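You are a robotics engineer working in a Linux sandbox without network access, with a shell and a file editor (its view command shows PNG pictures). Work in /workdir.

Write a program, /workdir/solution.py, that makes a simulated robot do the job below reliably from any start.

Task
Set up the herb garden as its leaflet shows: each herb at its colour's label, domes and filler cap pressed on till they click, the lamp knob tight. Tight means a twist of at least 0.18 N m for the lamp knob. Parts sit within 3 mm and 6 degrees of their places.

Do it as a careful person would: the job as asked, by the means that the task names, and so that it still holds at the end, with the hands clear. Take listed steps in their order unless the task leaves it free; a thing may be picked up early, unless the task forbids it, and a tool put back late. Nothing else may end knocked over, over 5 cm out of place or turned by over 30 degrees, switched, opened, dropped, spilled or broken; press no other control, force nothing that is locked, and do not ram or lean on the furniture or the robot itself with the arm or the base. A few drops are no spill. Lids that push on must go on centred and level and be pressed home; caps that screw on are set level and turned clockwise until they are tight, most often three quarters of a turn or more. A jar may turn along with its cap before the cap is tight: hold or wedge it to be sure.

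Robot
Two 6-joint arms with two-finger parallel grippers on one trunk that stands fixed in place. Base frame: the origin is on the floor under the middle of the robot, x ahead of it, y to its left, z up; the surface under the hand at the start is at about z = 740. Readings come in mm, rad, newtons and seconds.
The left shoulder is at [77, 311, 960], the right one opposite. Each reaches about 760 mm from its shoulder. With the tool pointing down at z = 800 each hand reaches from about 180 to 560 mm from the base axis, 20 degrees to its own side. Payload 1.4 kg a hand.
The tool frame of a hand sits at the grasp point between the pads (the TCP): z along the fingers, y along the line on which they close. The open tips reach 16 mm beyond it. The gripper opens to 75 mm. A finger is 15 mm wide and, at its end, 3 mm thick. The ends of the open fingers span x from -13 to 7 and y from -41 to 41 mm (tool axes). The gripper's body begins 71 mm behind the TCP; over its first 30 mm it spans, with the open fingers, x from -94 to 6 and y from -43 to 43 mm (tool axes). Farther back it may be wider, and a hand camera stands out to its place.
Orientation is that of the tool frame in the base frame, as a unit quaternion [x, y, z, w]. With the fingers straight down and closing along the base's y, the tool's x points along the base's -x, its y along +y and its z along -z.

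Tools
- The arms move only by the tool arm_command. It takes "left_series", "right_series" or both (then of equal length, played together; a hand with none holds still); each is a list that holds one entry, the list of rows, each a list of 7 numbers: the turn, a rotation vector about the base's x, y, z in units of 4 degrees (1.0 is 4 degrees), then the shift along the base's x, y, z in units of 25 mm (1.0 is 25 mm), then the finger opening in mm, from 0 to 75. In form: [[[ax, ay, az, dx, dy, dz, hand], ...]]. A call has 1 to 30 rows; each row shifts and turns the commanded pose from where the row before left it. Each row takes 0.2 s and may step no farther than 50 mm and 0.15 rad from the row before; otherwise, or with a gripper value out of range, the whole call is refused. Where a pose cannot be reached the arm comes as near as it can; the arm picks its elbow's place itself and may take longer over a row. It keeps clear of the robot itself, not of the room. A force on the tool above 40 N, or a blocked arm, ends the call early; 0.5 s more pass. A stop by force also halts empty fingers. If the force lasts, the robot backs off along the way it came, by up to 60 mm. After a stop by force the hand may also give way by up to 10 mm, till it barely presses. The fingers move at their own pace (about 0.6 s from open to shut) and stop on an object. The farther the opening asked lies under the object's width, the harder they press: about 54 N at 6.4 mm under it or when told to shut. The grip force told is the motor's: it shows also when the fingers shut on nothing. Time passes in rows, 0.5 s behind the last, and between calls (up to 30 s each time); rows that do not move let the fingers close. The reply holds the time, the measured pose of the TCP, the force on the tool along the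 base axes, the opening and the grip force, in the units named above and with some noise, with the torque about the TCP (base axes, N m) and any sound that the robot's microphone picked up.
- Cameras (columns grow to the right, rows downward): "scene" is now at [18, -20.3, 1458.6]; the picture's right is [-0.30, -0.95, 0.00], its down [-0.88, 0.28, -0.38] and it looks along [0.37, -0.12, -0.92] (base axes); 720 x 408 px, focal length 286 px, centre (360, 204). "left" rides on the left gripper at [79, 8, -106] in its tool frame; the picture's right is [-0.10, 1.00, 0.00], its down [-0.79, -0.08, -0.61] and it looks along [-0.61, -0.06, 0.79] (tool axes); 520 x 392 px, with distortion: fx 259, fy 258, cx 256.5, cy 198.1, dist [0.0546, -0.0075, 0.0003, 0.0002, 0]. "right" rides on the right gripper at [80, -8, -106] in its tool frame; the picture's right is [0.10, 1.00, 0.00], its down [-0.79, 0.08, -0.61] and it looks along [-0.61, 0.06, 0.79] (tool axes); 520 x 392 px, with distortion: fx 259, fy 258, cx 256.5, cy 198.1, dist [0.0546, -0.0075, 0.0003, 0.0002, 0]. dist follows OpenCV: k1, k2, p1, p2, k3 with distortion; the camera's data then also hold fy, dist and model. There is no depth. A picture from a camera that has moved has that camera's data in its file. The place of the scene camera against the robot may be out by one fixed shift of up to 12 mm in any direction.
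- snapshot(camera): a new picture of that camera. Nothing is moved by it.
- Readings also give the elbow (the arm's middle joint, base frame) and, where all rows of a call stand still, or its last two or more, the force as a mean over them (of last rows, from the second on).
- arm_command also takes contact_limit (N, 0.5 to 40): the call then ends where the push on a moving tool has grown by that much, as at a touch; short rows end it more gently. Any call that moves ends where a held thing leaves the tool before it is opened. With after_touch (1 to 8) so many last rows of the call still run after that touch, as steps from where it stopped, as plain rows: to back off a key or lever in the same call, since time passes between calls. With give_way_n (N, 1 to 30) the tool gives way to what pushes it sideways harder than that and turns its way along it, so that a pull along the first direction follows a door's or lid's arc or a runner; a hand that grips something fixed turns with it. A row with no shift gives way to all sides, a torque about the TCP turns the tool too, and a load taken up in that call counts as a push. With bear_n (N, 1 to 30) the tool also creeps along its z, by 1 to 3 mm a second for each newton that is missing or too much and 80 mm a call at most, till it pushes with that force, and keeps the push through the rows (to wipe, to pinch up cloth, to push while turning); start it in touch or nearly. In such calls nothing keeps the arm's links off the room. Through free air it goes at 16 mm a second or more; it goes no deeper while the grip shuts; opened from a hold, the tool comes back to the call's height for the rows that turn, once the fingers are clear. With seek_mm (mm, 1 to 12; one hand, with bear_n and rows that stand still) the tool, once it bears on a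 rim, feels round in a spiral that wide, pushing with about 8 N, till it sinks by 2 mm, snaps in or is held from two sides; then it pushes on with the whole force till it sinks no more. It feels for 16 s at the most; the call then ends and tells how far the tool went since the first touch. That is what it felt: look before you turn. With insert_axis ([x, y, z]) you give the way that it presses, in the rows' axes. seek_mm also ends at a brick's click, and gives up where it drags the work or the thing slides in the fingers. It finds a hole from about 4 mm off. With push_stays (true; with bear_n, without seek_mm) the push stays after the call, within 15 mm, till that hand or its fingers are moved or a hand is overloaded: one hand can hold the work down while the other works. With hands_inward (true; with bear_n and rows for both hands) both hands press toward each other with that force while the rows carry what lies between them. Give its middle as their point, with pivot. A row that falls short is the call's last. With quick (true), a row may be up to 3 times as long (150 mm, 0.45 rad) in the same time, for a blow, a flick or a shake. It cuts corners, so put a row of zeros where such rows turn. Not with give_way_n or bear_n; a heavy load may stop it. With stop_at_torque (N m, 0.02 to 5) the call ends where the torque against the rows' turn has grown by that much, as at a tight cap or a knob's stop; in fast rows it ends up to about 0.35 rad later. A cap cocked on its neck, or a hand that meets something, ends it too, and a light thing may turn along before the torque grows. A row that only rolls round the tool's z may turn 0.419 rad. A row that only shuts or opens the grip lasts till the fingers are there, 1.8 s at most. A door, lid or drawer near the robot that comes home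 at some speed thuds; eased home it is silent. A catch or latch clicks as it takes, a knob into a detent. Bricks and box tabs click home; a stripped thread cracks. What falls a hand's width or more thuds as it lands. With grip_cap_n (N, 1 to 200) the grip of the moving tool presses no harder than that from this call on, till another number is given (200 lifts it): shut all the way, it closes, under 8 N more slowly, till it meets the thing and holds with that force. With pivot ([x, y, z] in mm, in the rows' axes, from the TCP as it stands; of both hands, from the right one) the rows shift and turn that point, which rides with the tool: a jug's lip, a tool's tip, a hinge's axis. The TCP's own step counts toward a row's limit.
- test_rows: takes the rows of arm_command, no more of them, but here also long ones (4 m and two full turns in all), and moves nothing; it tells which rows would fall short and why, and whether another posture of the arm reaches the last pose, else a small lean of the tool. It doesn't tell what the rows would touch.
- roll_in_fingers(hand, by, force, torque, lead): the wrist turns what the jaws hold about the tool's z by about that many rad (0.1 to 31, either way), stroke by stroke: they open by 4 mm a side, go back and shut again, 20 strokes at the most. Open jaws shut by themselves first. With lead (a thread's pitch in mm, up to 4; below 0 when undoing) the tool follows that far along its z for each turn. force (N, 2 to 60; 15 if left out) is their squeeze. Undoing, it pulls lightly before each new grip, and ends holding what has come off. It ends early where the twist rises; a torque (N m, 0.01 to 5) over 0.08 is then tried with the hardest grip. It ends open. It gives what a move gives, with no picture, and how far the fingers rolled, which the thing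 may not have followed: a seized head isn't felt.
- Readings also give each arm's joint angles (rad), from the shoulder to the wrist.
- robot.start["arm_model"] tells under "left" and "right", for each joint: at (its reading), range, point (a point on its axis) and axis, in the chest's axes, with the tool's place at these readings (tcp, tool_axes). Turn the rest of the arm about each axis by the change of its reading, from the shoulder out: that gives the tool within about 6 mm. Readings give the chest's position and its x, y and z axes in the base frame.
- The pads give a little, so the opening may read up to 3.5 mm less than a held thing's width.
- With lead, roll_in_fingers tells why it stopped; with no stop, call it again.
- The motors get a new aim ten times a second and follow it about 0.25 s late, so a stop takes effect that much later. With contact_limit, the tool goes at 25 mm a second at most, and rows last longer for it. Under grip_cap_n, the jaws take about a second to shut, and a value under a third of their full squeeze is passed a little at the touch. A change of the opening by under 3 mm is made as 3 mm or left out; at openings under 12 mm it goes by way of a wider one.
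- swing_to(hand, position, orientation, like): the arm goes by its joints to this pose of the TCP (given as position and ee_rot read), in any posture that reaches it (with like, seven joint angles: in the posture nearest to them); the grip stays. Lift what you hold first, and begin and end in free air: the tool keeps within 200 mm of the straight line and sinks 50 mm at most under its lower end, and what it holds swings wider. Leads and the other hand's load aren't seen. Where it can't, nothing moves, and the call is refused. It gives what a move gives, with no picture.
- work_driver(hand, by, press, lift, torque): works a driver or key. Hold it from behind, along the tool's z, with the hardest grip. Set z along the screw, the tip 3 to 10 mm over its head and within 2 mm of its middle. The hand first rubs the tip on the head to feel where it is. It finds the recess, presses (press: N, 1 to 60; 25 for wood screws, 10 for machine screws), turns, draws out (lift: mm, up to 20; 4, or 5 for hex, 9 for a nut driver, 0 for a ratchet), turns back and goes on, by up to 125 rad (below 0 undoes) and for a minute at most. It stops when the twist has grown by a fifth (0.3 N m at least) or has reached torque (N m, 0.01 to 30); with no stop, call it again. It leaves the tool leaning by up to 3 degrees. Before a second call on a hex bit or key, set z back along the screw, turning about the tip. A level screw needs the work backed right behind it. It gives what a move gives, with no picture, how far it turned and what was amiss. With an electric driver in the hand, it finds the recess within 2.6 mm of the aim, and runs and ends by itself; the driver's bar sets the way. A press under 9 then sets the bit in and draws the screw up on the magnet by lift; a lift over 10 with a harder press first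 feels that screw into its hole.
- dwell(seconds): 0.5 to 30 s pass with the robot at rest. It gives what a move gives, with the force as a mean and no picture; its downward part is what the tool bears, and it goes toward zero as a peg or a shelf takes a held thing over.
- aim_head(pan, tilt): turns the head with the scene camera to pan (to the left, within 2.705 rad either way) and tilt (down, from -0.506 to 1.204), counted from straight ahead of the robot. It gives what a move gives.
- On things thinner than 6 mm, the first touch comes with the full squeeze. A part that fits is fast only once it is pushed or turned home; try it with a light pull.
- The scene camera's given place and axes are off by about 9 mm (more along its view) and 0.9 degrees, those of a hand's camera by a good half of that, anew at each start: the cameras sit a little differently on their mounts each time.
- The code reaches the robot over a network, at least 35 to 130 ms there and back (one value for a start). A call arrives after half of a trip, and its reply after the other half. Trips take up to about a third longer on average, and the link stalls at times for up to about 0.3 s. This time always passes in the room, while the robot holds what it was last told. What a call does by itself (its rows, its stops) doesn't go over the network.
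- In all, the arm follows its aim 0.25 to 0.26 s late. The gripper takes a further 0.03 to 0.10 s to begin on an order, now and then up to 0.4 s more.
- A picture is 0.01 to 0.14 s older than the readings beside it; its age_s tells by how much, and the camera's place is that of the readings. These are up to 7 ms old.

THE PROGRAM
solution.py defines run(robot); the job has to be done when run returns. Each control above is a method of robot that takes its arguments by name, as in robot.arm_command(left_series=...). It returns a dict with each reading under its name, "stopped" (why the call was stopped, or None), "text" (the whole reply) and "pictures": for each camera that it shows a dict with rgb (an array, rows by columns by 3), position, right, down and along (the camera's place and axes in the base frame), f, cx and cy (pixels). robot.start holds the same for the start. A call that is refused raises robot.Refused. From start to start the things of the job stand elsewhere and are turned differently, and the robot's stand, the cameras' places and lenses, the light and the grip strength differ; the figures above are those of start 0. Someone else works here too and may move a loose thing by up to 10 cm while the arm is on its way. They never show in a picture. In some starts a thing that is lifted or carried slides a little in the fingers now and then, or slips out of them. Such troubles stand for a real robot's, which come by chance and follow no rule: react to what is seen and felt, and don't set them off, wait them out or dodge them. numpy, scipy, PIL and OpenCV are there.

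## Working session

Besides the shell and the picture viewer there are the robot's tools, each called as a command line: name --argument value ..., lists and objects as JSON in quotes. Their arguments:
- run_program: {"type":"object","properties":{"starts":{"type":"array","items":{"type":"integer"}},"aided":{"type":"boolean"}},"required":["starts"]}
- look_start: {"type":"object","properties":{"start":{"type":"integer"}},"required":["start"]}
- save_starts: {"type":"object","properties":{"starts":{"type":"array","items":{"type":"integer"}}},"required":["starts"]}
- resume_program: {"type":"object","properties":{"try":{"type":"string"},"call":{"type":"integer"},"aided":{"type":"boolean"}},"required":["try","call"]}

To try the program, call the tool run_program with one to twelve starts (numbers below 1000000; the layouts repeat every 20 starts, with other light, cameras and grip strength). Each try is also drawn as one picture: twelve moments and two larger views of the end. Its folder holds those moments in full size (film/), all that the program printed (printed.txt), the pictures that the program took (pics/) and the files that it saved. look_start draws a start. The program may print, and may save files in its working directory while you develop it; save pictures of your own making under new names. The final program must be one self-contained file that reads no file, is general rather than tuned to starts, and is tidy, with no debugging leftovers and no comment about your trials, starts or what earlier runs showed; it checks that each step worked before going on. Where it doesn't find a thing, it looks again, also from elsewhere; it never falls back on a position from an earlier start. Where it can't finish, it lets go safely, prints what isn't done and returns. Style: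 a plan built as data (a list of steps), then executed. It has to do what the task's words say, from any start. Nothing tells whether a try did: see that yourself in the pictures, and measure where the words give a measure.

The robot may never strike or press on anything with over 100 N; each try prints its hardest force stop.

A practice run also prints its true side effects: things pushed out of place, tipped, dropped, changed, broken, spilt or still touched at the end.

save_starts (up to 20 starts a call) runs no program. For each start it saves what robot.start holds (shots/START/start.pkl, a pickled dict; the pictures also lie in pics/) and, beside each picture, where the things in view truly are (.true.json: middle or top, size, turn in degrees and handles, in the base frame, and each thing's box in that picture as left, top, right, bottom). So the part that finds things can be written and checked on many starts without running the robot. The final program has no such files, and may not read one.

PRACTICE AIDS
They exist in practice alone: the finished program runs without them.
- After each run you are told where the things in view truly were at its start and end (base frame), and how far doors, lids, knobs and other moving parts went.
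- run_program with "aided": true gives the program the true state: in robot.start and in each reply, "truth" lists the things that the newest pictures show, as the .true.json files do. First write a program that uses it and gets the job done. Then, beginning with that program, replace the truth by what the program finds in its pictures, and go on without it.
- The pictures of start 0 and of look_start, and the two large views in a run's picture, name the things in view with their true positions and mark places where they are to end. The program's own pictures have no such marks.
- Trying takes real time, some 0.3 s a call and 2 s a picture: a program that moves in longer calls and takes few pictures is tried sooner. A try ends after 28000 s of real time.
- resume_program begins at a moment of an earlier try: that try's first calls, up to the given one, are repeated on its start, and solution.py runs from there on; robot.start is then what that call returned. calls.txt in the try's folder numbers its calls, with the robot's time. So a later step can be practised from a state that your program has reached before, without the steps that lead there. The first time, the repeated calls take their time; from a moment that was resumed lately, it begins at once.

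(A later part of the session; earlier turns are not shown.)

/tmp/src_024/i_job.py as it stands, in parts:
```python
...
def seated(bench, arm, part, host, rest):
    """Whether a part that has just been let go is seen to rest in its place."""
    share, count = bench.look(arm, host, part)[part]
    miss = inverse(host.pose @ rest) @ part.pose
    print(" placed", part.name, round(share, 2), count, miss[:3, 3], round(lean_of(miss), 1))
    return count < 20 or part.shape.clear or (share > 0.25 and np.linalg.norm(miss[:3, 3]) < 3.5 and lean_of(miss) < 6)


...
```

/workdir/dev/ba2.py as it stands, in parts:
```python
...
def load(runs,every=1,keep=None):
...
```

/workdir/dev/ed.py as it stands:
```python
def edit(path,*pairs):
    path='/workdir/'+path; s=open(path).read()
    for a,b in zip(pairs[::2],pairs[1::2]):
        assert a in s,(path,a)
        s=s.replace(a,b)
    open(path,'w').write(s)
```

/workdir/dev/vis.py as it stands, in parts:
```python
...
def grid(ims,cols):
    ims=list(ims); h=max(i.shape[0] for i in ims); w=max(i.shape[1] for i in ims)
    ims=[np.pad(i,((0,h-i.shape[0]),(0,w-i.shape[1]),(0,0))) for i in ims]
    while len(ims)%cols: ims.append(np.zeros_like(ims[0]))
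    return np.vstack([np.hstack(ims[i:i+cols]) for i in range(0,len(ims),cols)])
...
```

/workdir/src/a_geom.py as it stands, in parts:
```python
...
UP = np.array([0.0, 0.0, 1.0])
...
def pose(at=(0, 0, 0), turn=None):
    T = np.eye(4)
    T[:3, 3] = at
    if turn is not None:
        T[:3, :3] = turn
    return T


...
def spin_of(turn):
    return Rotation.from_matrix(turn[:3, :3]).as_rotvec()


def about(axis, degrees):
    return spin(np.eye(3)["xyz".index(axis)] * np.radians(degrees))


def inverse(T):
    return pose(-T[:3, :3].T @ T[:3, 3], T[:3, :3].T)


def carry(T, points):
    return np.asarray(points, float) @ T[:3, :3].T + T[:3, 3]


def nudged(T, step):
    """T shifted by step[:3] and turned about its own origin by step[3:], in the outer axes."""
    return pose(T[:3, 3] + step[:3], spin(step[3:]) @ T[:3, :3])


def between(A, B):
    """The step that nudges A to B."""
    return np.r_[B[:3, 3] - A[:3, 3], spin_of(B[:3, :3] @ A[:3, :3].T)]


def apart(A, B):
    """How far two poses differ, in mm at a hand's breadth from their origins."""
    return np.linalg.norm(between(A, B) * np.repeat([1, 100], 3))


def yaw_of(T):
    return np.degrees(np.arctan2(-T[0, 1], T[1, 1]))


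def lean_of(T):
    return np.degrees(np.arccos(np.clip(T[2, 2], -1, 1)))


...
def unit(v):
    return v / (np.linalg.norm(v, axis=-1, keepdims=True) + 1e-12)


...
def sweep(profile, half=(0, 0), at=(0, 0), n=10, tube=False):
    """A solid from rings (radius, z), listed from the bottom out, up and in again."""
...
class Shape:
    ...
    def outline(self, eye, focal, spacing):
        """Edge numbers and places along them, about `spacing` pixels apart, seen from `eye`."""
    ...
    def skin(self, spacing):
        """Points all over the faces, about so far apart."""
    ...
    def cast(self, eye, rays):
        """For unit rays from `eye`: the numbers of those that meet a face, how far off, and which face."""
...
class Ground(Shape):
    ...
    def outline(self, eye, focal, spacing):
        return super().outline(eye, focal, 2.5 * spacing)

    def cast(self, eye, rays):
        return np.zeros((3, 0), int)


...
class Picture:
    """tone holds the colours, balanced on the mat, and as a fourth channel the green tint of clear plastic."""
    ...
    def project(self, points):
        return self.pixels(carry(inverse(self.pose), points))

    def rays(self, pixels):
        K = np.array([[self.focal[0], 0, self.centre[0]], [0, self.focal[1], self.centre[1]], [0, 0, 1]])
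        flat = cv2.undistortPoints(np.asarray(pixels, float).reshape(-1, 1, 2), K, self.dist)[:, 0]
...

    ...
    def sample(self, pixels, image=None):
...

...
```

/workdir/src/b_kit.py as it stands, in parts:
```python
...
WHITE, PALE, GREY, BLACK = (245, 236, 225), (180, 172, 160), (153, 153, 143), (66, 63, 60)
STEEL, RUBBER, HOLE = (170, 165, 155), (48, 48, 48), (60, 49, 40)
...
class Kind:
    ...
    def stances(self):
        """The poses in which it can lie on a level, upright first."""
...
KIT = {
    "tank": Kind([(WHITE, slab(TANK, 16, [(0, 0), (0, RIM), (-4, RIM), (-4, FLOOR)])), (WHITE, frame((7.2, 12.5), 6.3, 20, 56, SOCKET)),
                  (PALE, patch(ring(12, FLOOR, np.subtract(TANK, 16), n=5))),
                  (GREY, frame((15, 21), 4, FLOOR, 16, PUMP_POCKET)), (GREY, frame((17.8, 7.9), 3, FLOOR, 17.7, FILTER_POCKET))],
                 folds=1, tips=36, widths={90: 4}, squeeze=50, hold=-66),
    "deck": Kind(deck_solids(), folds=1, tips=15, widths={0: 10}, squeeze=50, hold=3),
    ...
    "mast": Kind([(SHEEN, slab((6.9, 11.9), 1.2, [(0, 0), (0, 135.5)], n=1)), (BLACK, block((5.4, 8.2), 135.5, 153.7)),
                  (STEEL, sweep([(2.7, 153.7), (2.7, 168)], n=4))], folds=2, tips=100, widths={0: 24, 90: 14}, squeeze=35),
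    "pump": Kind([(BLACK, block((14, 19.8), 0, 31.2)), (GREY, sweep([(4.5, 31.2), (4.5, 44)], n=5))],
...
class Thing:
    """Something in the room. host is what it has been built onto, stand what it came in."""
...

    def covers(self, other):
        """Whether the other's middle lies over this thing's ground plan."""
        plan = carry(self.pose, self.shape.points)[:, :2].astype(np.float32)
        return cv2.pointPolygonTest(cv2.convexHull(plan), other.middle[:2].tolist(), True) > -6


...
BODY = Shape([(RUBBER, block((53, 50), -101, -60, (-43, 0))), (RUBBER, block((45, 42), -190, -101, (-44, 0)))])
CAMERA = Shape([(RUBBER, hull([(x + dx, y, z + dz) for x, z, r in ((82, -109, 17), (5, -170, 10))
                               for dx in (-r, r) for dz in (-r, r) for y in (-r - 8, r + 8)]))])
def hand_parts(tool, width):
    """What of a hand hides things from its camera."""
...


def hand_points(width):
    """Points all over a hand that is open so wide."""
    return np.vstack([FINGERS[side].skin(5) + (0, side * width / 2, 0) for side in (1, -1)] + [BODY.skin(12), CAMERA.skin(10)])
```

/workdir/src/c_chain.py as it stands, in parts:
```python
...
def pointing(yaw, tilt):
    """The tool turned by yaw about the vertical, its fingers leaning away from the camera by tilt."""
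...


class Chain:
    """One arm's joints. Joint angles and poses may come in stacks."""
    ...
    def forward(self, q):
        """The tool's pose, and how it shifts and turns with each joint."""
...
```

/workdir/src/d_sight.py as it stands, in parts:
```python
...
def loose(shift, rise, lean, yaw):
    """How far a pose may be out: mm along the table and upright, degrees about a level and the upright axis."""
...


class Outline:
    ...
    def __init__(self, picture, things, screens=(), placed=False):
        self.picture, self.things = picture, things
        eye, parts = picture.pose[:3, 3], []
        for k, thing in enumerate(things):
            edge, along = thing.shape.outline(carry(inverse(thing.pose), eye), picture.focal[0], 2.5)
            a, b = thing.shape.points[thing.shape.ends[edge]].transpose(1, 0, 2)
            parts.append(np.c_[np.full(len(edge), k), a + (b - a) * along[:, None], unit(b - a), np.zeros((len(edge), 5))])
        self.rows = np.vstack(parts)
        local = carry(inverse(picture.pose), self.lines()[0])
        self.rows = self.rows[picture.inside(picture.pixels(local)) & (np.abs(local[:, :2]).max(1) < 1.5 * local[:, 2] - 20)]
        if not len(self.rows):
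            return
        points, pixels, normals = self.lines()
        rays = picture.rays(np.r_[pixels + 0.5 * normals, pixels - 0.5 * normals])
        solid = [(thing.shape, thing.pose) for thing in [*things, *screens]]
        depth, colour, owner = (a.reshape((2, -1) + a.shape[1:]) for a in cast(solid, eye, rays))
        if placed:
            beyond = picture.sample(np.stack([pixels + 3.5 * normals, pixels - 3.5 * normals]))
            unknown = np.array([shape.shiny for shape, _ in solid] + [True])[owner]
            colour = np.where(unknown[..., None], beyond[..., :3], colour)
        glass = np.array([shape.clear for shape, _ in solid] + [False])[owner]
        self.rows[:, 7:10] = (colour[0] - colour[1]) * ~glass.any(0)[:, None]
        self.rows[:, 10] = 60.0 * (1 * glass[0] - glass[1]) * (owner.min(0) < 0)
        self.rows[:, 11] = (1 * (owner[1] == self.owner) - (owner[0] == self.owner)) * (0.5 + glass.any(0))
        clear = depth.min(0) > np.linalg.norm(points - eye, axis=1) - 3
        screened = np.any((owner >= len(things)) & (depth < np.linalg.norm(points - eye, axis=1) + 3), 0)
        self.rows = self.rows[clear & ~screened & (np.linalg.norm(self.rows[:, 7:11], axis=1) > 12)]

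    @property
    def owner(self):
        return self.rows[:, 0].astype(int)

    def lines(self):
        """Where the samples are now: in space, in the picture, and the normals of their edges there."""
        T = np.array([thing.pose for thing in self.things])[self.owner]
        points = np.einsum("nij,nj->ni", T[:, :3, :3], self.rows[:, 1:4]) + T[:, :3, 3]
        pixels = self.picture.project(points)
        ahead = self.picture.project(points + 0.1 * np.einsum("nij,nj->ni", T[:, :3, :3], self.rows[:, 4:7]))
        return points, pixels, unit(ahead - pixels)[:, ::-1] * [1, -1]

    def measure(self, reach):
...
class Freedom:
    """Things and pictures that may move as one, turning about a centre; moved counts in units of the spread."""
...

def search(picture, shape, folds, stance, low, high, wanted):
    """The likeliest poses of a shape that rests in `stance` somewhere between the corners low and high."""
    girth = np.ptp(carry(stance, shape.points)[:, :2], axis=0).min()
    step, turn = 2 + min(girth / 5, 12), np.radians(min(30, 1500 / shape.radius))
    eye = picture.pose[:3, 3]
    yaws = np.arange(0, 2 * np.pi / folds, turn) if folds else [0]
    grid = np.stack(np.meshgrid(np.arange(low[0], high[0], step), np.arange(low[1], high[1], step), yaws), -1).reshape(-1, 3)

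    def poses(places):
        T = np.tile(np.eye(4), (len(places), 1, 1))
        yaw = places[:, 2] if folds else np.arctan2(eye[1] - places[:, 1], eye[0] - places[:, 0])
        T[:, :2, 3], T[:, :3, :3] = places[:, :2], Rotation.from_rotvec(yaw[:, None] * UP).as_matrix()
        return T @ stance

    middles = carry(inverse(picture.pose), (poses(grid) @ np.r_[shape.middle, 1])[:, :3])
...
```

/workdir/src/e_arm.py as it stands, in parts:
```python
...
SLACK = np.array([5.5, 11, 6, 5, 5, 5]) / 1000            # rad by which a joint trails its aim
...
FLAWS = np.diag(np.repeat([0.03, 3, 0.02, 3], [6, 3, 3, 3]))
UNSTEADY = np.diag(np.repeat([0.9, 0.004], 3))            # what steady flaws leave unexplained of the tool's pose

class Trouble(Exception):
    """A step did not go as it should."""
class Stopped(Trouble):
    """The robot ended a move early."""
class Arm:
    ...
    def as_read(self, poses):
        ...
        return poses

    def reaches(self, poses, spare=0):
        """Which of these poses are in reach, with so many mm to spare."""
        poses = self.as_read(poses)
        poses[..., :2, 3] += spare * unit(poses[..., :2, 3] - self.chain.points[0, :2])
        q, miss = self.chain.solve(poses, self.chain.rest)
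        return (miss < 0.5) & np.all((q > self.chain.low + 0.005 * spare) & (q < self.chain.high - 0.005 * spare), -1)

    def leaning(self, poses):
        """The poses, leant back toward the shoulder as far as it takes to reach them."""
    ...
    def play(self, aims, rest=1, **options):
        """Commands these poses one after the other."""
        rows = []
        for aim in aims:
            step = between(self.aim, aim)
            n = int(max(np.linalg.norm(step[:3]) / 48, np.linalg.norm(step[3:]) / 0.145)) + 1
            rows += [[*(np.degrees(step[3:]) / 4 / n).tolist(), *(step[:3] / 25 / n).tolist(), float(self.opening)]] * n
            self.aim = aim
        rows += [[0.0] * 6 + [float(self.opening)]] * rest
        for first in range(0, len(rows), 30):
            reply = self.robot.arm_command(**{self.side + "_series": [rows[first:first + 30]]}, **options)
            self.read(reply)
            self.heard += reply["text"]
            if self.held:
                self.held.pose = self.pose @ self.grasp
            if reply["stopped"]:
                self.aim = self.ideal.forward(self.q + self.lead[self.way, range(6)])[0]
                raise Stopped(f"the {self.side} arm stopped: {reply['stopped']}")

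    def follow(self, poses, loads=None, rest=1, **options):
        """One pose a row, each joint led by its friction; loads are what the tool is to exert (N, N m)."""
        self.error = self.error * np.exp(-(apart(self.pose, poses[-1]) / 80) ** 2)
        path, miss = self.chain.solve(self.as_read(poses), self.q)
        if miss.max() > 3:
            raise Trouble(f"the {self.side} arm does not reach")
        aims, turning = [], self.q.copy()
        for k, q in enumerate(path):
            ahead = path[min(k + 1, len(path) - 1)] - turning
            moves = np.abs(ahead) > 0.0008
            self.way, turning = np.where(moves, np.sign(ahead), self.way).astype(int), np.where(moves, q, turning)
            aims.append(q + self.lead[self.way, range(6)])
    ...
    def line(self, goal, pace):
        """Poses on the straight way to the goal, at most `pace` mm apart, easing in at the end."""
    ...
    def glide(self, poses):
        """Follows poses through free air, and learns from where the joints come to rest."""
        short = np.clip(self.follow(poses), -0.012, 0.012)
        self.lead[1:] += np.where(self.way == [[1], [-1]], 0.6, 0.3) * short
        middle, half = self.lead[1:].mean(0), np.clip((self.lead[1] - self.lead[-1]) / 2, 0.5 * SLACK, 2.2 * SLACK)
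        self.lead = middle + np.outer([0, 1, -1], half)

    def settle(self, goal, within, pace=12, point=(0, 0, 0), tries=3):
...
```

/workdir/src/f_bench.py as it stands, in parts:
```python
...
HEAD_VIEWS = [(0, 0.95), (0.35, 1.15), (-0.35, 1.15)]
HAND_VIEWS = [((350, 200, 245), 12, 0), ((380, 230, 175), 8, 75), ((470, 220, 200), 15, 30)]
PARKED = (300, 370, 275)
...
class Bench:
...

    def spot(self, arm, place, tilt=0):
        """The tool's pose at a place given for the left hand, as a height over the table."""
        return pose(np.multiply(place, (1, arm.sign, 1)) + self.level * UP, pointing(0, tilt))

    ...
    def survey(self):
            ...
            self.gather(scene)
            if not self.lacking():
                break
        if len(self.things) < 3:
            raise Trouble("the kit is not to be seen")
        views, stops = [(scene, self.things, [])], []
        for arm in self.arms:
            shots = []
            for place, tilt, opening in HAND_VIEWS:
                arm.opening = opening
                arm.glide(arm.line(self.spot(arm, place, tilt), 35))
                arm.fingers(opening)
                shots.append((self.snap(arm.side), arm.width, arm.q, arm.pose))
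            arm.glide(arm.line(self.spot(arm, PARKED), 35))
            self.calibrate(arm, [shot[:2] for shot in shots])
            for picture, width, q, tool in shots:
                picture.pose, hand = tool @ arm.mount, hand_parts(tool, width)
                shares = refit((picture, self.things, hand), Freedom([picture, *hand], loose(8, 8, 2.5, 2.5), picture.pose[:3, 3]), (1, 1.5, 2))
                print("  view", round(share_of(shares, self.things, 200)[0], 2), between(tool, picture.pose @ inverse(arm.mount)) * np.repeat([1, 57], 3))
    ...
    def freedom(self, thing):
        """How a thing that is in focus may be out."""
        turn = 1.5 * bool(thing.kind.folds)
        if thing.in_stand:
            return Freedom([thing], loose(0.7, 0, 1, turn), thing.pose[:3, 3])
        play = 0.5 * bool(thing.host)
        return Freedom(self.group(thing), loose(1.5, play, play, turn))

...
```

View /workdir/pics/m.png

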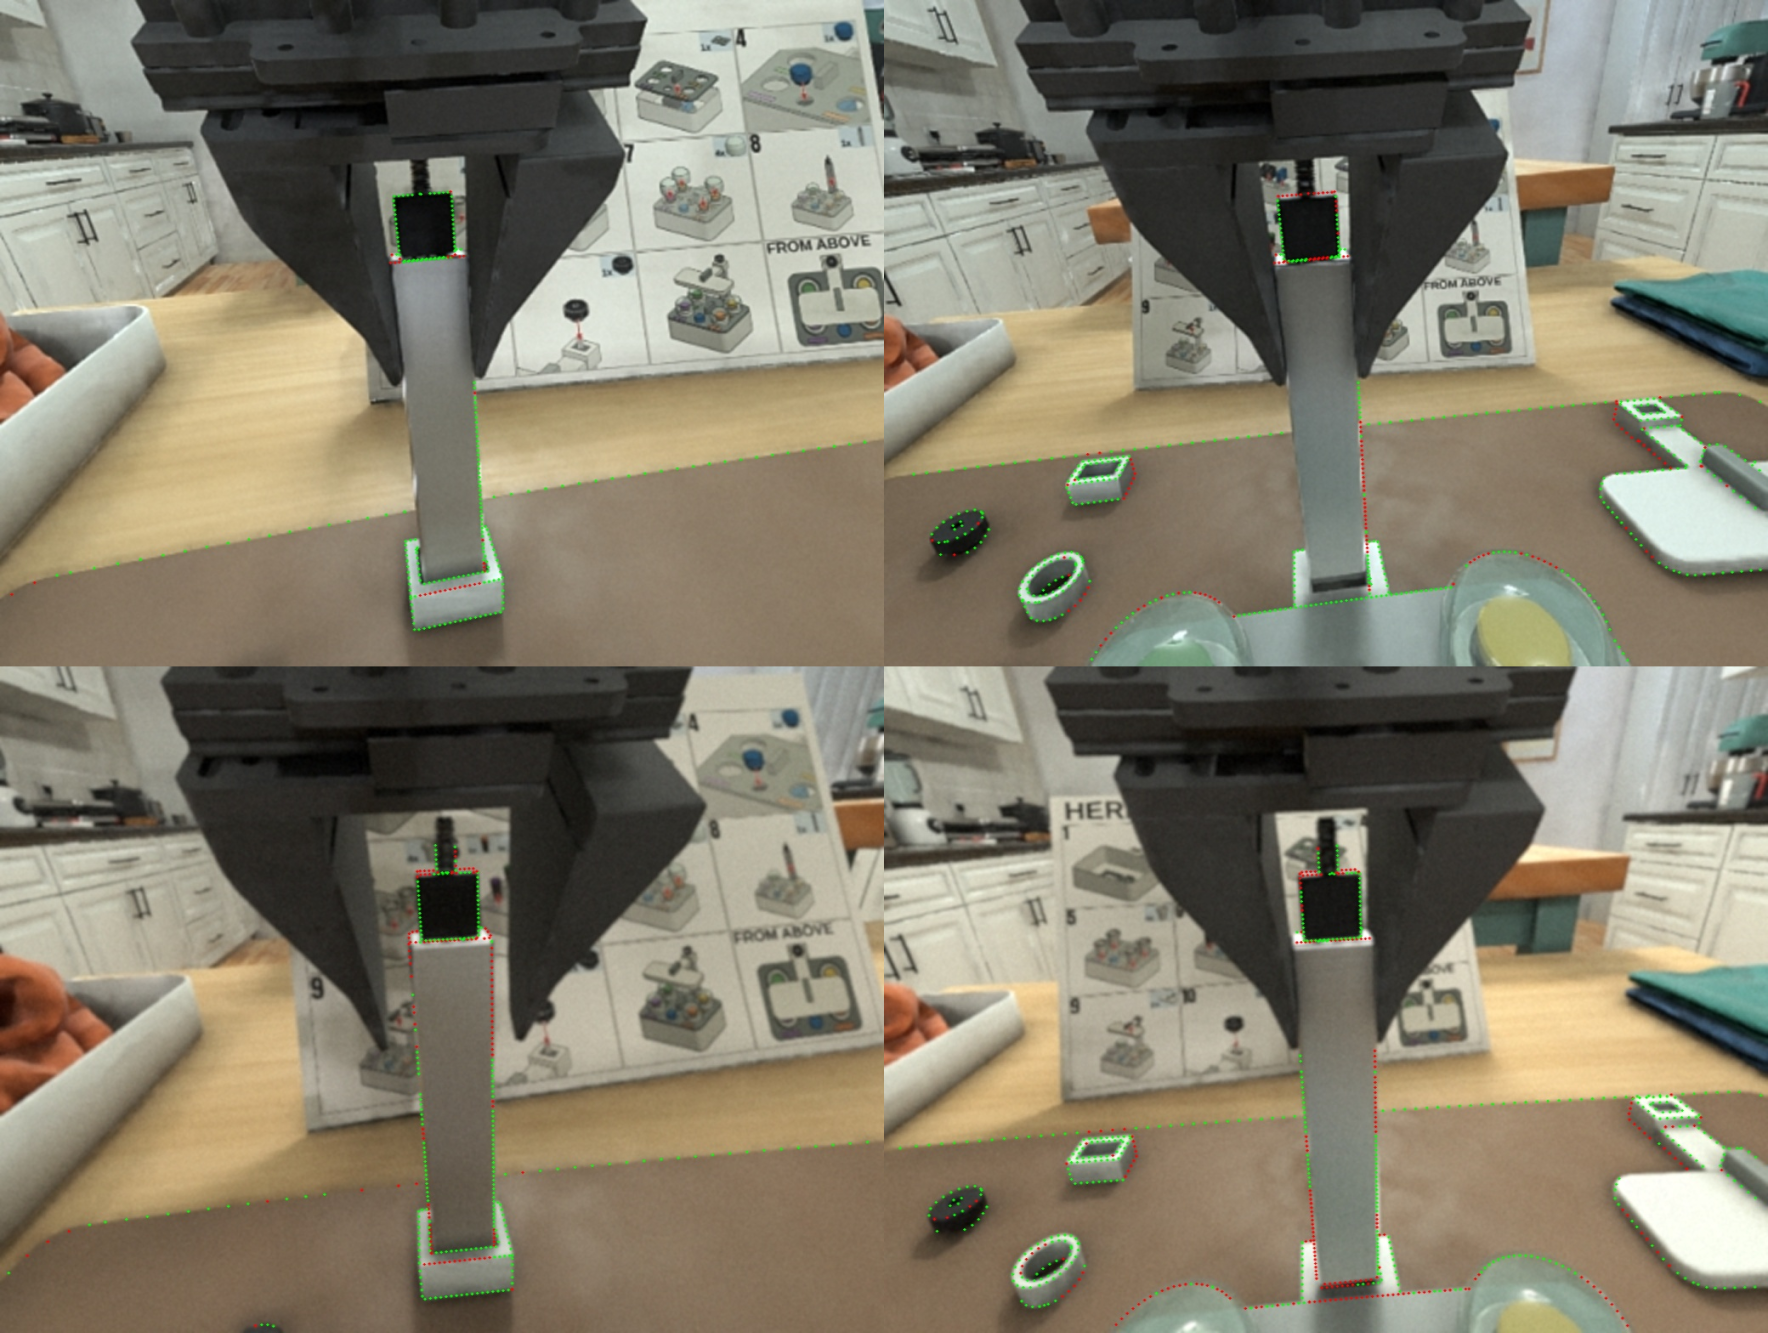

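```bash
cd /tmp/rp; cat *.txt | grep seated | python3 -c "
import sys,re,collections,numpy as np
d=collections.defaultdict(list)
for l in sys.stdin:
    m=re.search(r'\| (\w+) (\S+)/(\d+) MISS\[([^\]]*)\]',l)
    if m:
        v=np.array(m[4].split(),float); d['plug' if m[1] in('dill','basil','chive','thyme') else m[1]].append((float(m[2]),int(m[3]),np.linalg.norm(v[:3]),np.hypot(*v[3:5])))
np.set_printoptions(precision=2,suppress=True,linewidth=200)
for k,v in d.items():
    v=np.array(v); print(k,len(v),'share',np.sort(v[:,0])[:5],'count',np.sort(v[:,1])[:3],'miss',np.sort(v[:,2])[-3:],'lean',np.sort(v[:,3])[-3:])
"; cd /workdir/dev; python3 - <<'E'
import pickle,numpy as np,cv2,re
from vis import grid
ims=[]
for s in (1,2,13,16,18,19):
    L=[l for l in open(f'/workdir/runs/024_start{s}/log.txt') if re.match(r'\d+ \d+s seated.*dome',l)]
    n=int(L[2].split()[0]); raw=pickle.load(open(f'/workdir/runs/024_start{s}/looks/%04d.pkl'%n,'rb'))[0]
    ims.append(np.asarray(raw['rgb'])[::-1,::-1,::-1].copy())
cv2.imwrite('/workdir/pics/m.png',grid(ims,3))
np.set_printoptions(precision=1,suppress=True,linewidth=200)
for s in (1,16,18):
    for k in (2,10,20):
        try: S=pickle.load(open(f'/workdir/runs/024_start{s}/state{k}.pkl','rb'))
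        except: continue
        print(s,k,[1000*a['lead'][0] for a in S['arms']])
E
```

```text
filter 10 share [0.79 0.85 0.87 0.88 0.88] count [61. 63. 64.] miss [0.62 0.77 1.41] lean [1.   1.02 1.14]
pump 10 share [0.77 0.82 0.84 0.84 0.85] count [120. 121. 122.] miss [0.96 0.98 1.01] lean [0.63 0.67 0.73]
deck 9 share [0.95 0.96 0.97 0.97 0.98] count [590. 599. 610.] miss [0.52 0.63 0.68] lean [0.14 0.14 0.14]
cap 9 share [0.87 0.88 0.89 0.89 0.89] count [47. 47. 47.] miss [1.41 1.5  1.6 ] lean [0.14 0.14 0.36]
basket 35 share [0.78 0.78 0.78 0.79 0.8 ] count [136. 141. 142.] miss [0.61 0.62 0.78] lean [0.81 0.98 1.  ]
plug 34 share [0.78 0.79 0.8  0.81 0.81] count [83. 83. 84.] miss [1.32 1.32 1.32] lean [0.94 0.95 1.41]
dome 29 share [0. 0. 0. 0. 0.] count [0. 0. 0.] miss [1.72 1.82 2.22] lean [0.36 0.41 0.41]
mast 4 share [0.8  0.81 0.86 0.87] count [192. 195. 197.] miss [1.39 2.02 2.16] lean [1.   1.36 1.51]
lamp 1 share [0.93] count [326.] miss [0.59] lean [0.45]
knob 1 share [0.96] count [73.] miss [0.24] lean [1.56]
1 2 [array([-3.2, -4.1, -0.6,  1.1, -0.6, -2.6]), array([-0. , -7.4, -1.6, -6.7, -1.5, -3.9])]
1 10 [array([ 1. , -9.1,  9.1, -0.4, -2.8, -0.8]), array([ 2.1, -1.5, -3.1, -2.8,  1. ,  0.9])]
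1 20 [array([-6.4, -7.8,  5.9, -5.2, -0.1, -8.3]), array([ -5. , -10.8,   4.8,  -1.7,  -3. ,  -3.7])]
16 2 [array([-0.7,  3.9, -9.2,  3.4, -0.4, -3.3]), array([-1.5, -7.4, -2.8, -8.8,  0.9, -1.4])]
16 10 [array([-0.5, -1.8, -9.5,  2.7, -2. , -3.7]), array([-0.8, -5.7, -1.4, -4.5, -2.5, -5.3])]
16 20 [array([  3.2,   9.7, -27.8,  16.3,   2.5,   0.6]), array([ -0.5,  -4.8, -13.1,   4. ,  -5.1,  -2.1])]
18 2 [array([-3.7, -0.4, -6.1,  5.6,  0.9, -1.8]), array([-2.3, -8.2, -1.6, -8.3,  2.2, -0.3])]
18 10 [array([-1.7, -6.9,  1.9, -1.5,  0.2,  0.9]), array([-0.1, -3. , -6.3, -3.4,  2.8, -0.1])]
```

View /workdir/pics/m.png

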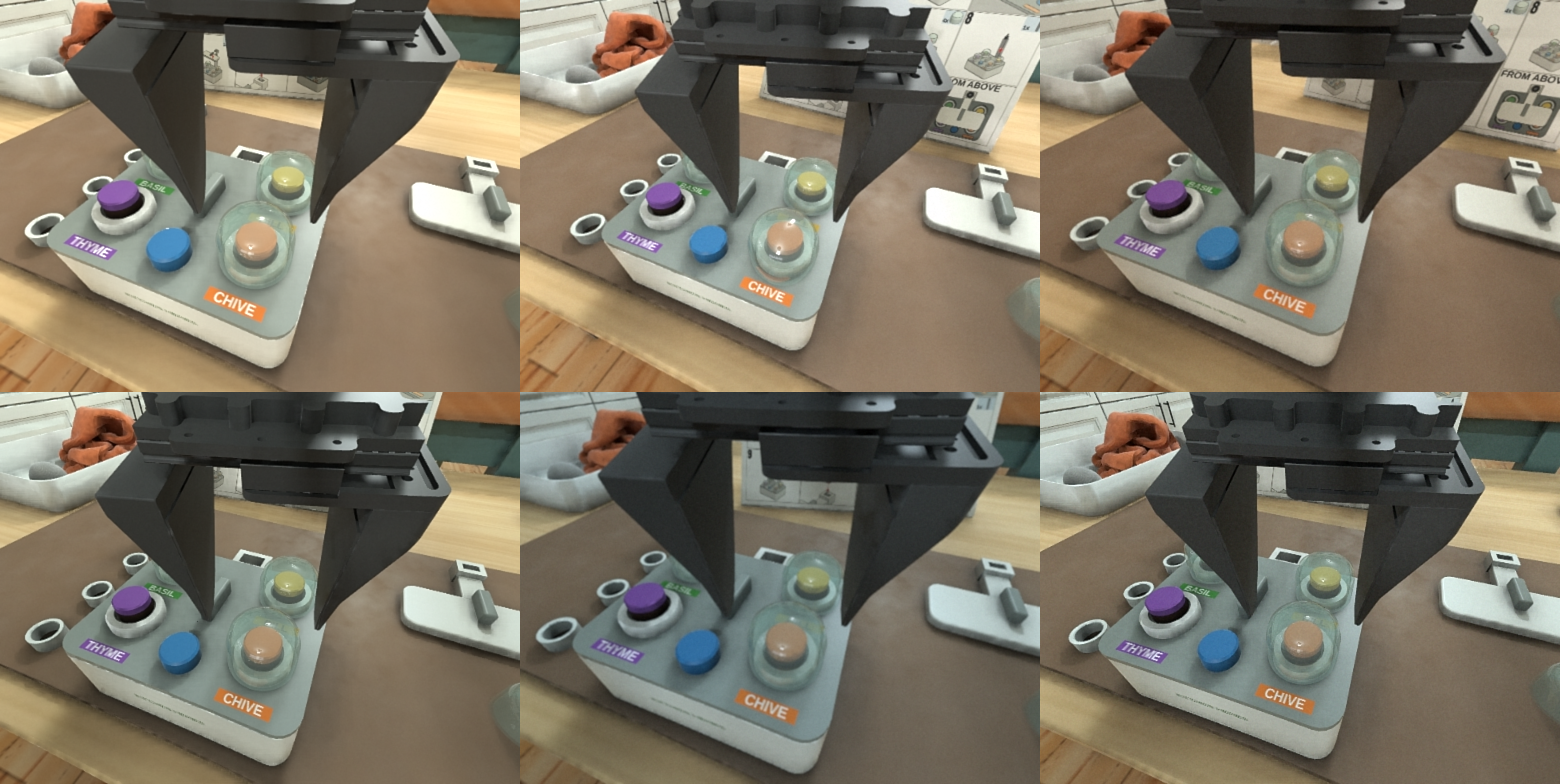

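```bash
cd /workdir/dev; cat > t34.py <<'E'
import pickle,re,sys
from vis import *
from f_bench import *
np.set_printoptions(precision=0,suppress=True,linewidth=220)
for s in (1,13,16,18,19,3):
    run=f'/workdir/runs/024_start{s}'
    L=[l for l in open(run+'/log.txt') if re.match(r'\d+ \d+s seated.*dome',l)]
    n=int(L[2].split()[0]); raw,S,side,tr=pickle.load(open(run+'/looks/%04d.pkl'%n,'rb'))
    d=S['arms'][side=='right']; ch=Chain(pickle.load(open(run+'/start.pkl','rb')),side)
    tool=nudged(ch.forward(d['q'])[0],d['error']); p=Picture(raw); p.pose=tool@d['mount']
    things=[Thing(n,T) for n,T,h in S['things']]; hand=hand_parts(tool,d['width'])
    dome=min((t for t in things if t.name=='dome'),key=lambda t:np.linalg.norm(t.pose[:3,3]-tool[:3,3]))
    tank=[t for t in things if t.name=='tank'][0]; dome.pose=tank.pose@pose((*HOLES[2],68))
    eye=p.pose[:3,3]; e,al=dome.shape.outline(carry(inverse(dome.pose),eye),p.focal[0],2.5)
    a,b=carry(dome.pose,dome.shape.points)[dome.shape.ends[e]].transpose(1,0,2); P=a+(b-a)*al[:,None]
    px=p.project(P); c=p.project(dome.middle); nr=unit(px-c)
    own=cast([(t.shape,t.pose) for t in things+hand],eye,p.rays(px+5*nr))[2]; ok=np.array([(things+hand)[o].name=='deck' for o in own])
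    st=np.arange(-6,6.1,1); prof=p.sample(px[ok,None]+st[:,None]*nr[ok,None]); prof=np.median(prof-prof[:,-2:-1],0)
    print(s,ok.sum()); print(prof.T)
E
python3 t34.py
```

```text
1 86
[[  2.  -1.  -6.  -8.  -8.  -9. -10.  -6.  -4.  -5.  -3.   0.   2.]
 [ 11.   8.   1.  -2.  -2.  -5.  -8.  -6.  -2.  -4.  -3.   0.   2.]
 [  6.   1.  -4.  -6.  -5.  -8. -10.  -7.  -3.  -5.  -3.   0.   2.]
 [  3.   3.   3.   2.   2.   2.   2.   2.   1.   1.   1.   0.  -0.]]
13 84
[[  1.   0.  -2.  -7.  -7.  -8.  -8.  -5.  -3.  -2.  -2.   0.   2.]
 [ 11.   9.   4.  -1.  -4.  -6.  -7.  -4.  -2.  -2.  -1.   0.   2.]
 [  6.   5.   1.  -4.  -8. -10. -10.  -6.  -3.  -2.  -2.   0.   2.]
 [  2.   2.   1.   1.   1.   1.   1.   1.   1.   1.   0.   0.  -0.]]
16 79
[[  3.  -1.  -5. -11. -11. -10.  -5.  -5.  -4.  -4.  -4.   0.   3.]
 [ 10.   6.  -0.  -5.  -6.  -7.  -4.  -3.  -3.  -3.  -3.   0.   3.]
 [  3.   0.  -6.  -9.  -9.  -9.  -5.  -4.  -4.  -4.  -3.   0.   3.]
 [  1.   1.   1.   1.   1.   1.   0.   0.   0.   0.   0.   0.  -0.]]
18 85
[[ -1.  -5.  -9. -10. -10. -11.  -8.  -7.  -6.  -6.  -3.   0.   2.]
 [  8.   3.  -0.  -3.  -5.  -7.  -6.  -6.  -5.  -5.  -3.   0.   2.]
 [  3.  -2.  -6.  -7.  -8.  -9.  -7.  -7.  -5.  -5.  -3.   0.   2.]
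 [  0.   0.   0.   0.   0.   0.   0.   0.   0.   0.   0.   0.  -0.]]
19 79
[[  3.  -2.  -2.  -7.  -9. -10.  -8.  -5.  -5.  -6.  -4.   0.   3.]
 [ 11.   6.   2.  -2.  -4.  -6.  -6.  -2.  -4.  -4.  -3.   0.   3.]
 [  5.   1.  -4.  -5.  -8.  -8.  -8.  -4.  -5.  -4.  -3.   0.   3.]
 [  1.   1.   1.   1.   1.   1.   1.   1.   1.   1.   0.   0.  -0.]]
3 79
[[ 3. -0. -5. -6. -8. -7. -4. -3. -2. -3. -2.  0.  2.]
 [10.  6.  2. -2. -4. -6. -3. -1. -1. -2. -1.  0.  2.]
 [ 6.  2. -3. -6. -7. -8. -5. -3. -2. -3. -1.  0.  2.]
 [ 1.  1.  1.  1.  0.  0.  0.  0.  0.  0.  0.  0. -0.]]
```

```bash
cp -r /workdir/src /tmp/src_pre025; cd /workdir/dev; cat ed.py; python3 - <<'E'
from ed import edit
S='/workdir/src/'
edit(S+'a_geom.py','''def apart(A, B):''','''def blend(A, B, share):
    """A pose so far on the way from A to B, never turning through the back."""
    a, b = (pose(T[:3, 3], about("z", -yaw_of(T)) @ T[:3, :3]) for T in (A, B))
    yaw = np.radians(yaw_of(A) + share * (yaw_of(B) - yaw_of(A)))
    return nudged(nudged(a, share * between(a, b)), np.r_[0, 0, 0, yaw * UP])


def apart(A, B):''')
edit(S+'b_kit.py','(STEEL, sweep([(2.7, 153.7)','(BLACK, sweep([(2.7, 153.7)',
'''+ [BODY.skin(12), CAMERA.skin(10)])''','''+ [BODY.skin(6), CAMERA.skin(8)])''',
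'''    def covers(self, other):''','''    @property
    def upright(self):
        return lean_of(self.pose) < 20

    def covers(self, other):''')
edit(S+'d_sight.py','clear = depth.min(0) >','clear = depth.max(0) >',
'''def search(picture, shape, folds, stance, low, high, wanted):
    """The likeliest poses of a shape that rests in `stance` somewhere between the corners low and high."""''',
'''def search(picture, shape, folds, stance, low, high, wanted, ground=None):
    """The likeliest poses of a shape that rests in `stance` somewhere between the corners low and high.
    ground tells how much higher it would rest at each of some poses."""''',
'''        return T @ stance
''','''        T = T @ stance
        T[:, 2, 3] += ground(T) if ground else 0
        return T
''')
edit(S+'e_arm.py','''UNSTEADY = ''','''BULK = np.array([(82, 0, -109, 1), (0, 0, -190, 1)])      # camera and wrist, which keep off the robot's trunk
UNSTEADY = ''',
'''        poses = self.as_read(poses)
        poses[..., :2, 3] += spare''','''        poses = self.as_read(poses)
        bulk = poses @ BULK.T
        free = np.all((bulk[..., 0, :] > 195) | (np.abs(bulk[..., 1, :]) > 230), -1)
        poses[..., :2, 3] += spare''',
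'''        return (miss < 0.5) & np.all''','''        return free & (miss < 0.5) & np.all''',
'''            if self.held:
                self.held.pose = self.pose @ self.grasp
            if reply["stopped"]:
                self.aim = self.ideal.forward(self.q + self.lead[self.way, range(6)])[0]
                raise Stopped(f"the {self.side} arm stopped: {reply['stopped']}")
''','''            if reply["stopped"]:
                self.aim = self.ideal.forward(self.q + self.lead[self.way, range(6)])[0]
            if self.held:
                self.keep(reply["stopped"] or "")
            if reply["stopped"]:
                raise Stopped(f"the {self.side} arm stopped: {reply['stopped']}")

    def keep(self, stop):
        """Carries the held thing along, unless it has slipped out."""
        thing = self.held
        thing.pose = self.pose @ self.grasp
        if "left the tool" in stop or self.width < min(thing.kind.widths.values()) - 6:
            self.held, thing.lost = None, True
            raise Trouble(f"the {thing.name} has slipped out of the fingers")
''',
'''        short = np.clip(self.follow(poses), -0.012, 0.012)
        self.lead[1:] += np.where(self.way == [[1], [-1]], 0.6, 0.3) * short
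        middle, half = self.lead[1:].mean(0), np.clip((self.lead[1] - self.lead[-1]) / 2, 0.5 * SLACK, 2.2 * SLACK)
        self.lead = middle + np.outer([0, 1, -1], half)
''','''        short = self.follow(poses)
        if np.abs(short).max() < 0.04:
            self.lead[1:] += np.where(self.way == [[1], [-1]], 0.6, 0.3) * np.clip(short, -0.012, 0.012)
            half = np.clip((self.lead[1] - self.lead[-1]) / 2, 0.5 * SLACK, 2.2 * SLACK)
            self.lead = np.clip(self.lead[1:].mean(0), -0.018, 0.018) + np.outer([0, 1, -1], half)
''')
edit(S+'f_bench.py','''HAND_VIEWS = [((350, 200, 245), 12, 0), ((380, 230, 175), 8, 75), ((470, 220, 200), 15, 30)]''',
'''HAND_VIEWS = [((350, 200, 245), 0, 12, 0), ((380, 230, 175), 0, 8, 75), ((470, 220, 200), 0, 15, 30), ((420, 190, 190), -65, 10, 50)]''',
'''    def spot(self, arm, place, tilt=0):
        """The tool's pose at a place given for the left hand, as a height over the table."""
        return pose(np.multiply(place, (1, arm.sign, 1)) + self.level * UP, pointing(0, tilt))''',
'''    def spot(self, arm, place, yaw=0, tilt=0):
        """The tool's pose at a place given for the left hand, as a height over the table."""
        return pose(np.multiply(place, (1, arm.sign, 1)) + self.level * UP, pointing(yaw * arm.sign, tilt))''',
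'''            for place, tilt, opening in HAND_VIEWS:
                arm.opening = opening
                arm.glide(arm.line(self.spot(arm, place, tilt), 35))''','''            for place, yaw, tilt, opening in HAND_VIEWS:
                arm.opening = opening
                arm.glide(arm.leaning(arm.line(self.spot(arm, place, yaw, tilt), 35)))''',
'''        turn = 1.5 * bool(thing.kind.folds)
        if thing.in_stand:
            return Freedom([thing], loose(0.7, 0, 1, turn), thing.pose[:3, 3])
        play = 0.5 * bool(thing.host)''','''        turn = 1.5 * bool(thing.kind.folds or not thing.upright)
        if thing.in_stand:
            return Freedom([thing], loose(0.5, 0, 0.3, turn), thing.pose[:3, 3])
        play = 0.5 * bool(thing.host or abs(thing.pose[2, 3] - self.level) > 1)''')
E
python3 - <<'E'
import sys; sys.path[:0]=['/workdir/src']
from f_bench import *
np.set_printoptions(precision=1,suppress=True,linewidth=200)
print(len(hand_points(40)))
for n,k in KIT.items():
    if k.count: print(n,[(round(lean_of(T)),round(T[2,3],1),spin_of(T).round(1).tolist()) for T in k.stances()], len(k.shape.skin(8)))
E
```

```text
def edit(path,*pairs):
    path='/workdir/'+path; s=open(path).read()
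    for a,b in zip(pairs[::2],pairs[1::2]):
        assert a in s,(path,a)
        s=s.replace(a,b)
    open(path,'w').write(s)
1889
tank [(0, np.float64(0.0), [0.0, 0.0, 0.0]), (180, np.float64(58.0), [0.0, 3.1, 0.0]), (90, np.float64(88.2), [1.6, 0.0, 0.0])] 1679
deck [(0, np.float64(0.0), [0.0, 0.0, 0.0]), (180, np.float64(29.0), [0.0, 3.1, 0.0])] 885
lamp [(0, np.float64(0.0), [0.0, 0.0, 0.0]), (180, np.float64(26.8), [0.0, 3.1, 0.0])] 474
mast [(0, np.float64(0.0), [0.0, 0.0, 0.0]), (90, np.float64(6.9), [0.0, 1.6, 0.0]), (90, np.float64(11.9), [1.6, 0.0, 0.0])] 165
pump [(0, np.float64(0.0), [0.0, 0.0, 0.0]), (90, np.float64(14.0), [0.0, 1.6, 0.0]), (90, np.float64(19.8), [1.6, 0.0, 0.0]), (140, np.float64(36.6), [2.4, 0.0, 0.0])] 108
filter [(0, np.float64(0.0), [0.0, 0.0, 0.0]), (90, np.float64(17.0), [0.0, 1.6, 0.0]), (180, np.float64(34.0), [0.0, 3.1, 0.0]), (90, np.float64(7.0), [1.6, 0.0, 0.0])] 66
basket [(0, np.float64(0.0), [0.0, 0.0, 0.0]), (77, np.float64(11.8), [0.0, 1.3, 0.0]), (180, np.float64(47.6), [0.0, 3.1, 0.0])] 161
basil [(0, np.float64(0.0), [0.0, 0.0, 0.0]), (85, np.float64(9.2), [0.0, 1.5, 0.0]), (180, np.float64(56.0), [0.0, 3.1, 0.0])] 83
dill [(0, np.float64(0.0), [0.0, 0.0, 0.0]), (85, np.float64(9.2), [0.0, 1.5, 0.0]), (180, np.float64(56.0), [0.0, 3.1, 0.0])] 83
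thyme [(0, np.float64(0.0), [0.0, 0.0, 0.0]), (85, np.float64(9.2), [0.0, 1.5, 0.0]), (180, np.float64(56.0), [0.0, 3.1, 0.0])] 83
chive [(0, np.float64(0.0), [0.0, 0.0, 0.0]), (85, np.float64(9.2), [0.0, 1.5, 0.0]), (180, np.float64(56.0), [0.0, 3.1, 0.0])] 83
cap [(0, np.float64(0.0), [0.0, 0.0, 0.0]), (180, np.float64(20.5), [0.0, 3.1, 0.0])] 55
knob [(0, np.float64(0.0), [0.0, 0.0, 0.0]), (90, np.float64(12.2), [0.0, 1.6, 0.0]), (180, np.float64(16.0), [0.0, 3.1, 0.0])] 34
dome [(0, np.float64(0.0), [0.0, 0.0, 0.0]), (92, np.float64(23.0), [0.0, 1.6, 0.0])] 138Traceback (most recent call last):
  File "<stdin>", line 3, in <module>
  File "/workdir/dev/ed.py", line 2, in edit
    path='/workdir/'+path; s=open(path).read()
                             ~~~~^^^^^^
FileNotFoundError: [Errno 2] No such file or directory: '/workdir//workdir/src/a_geom.py'
```

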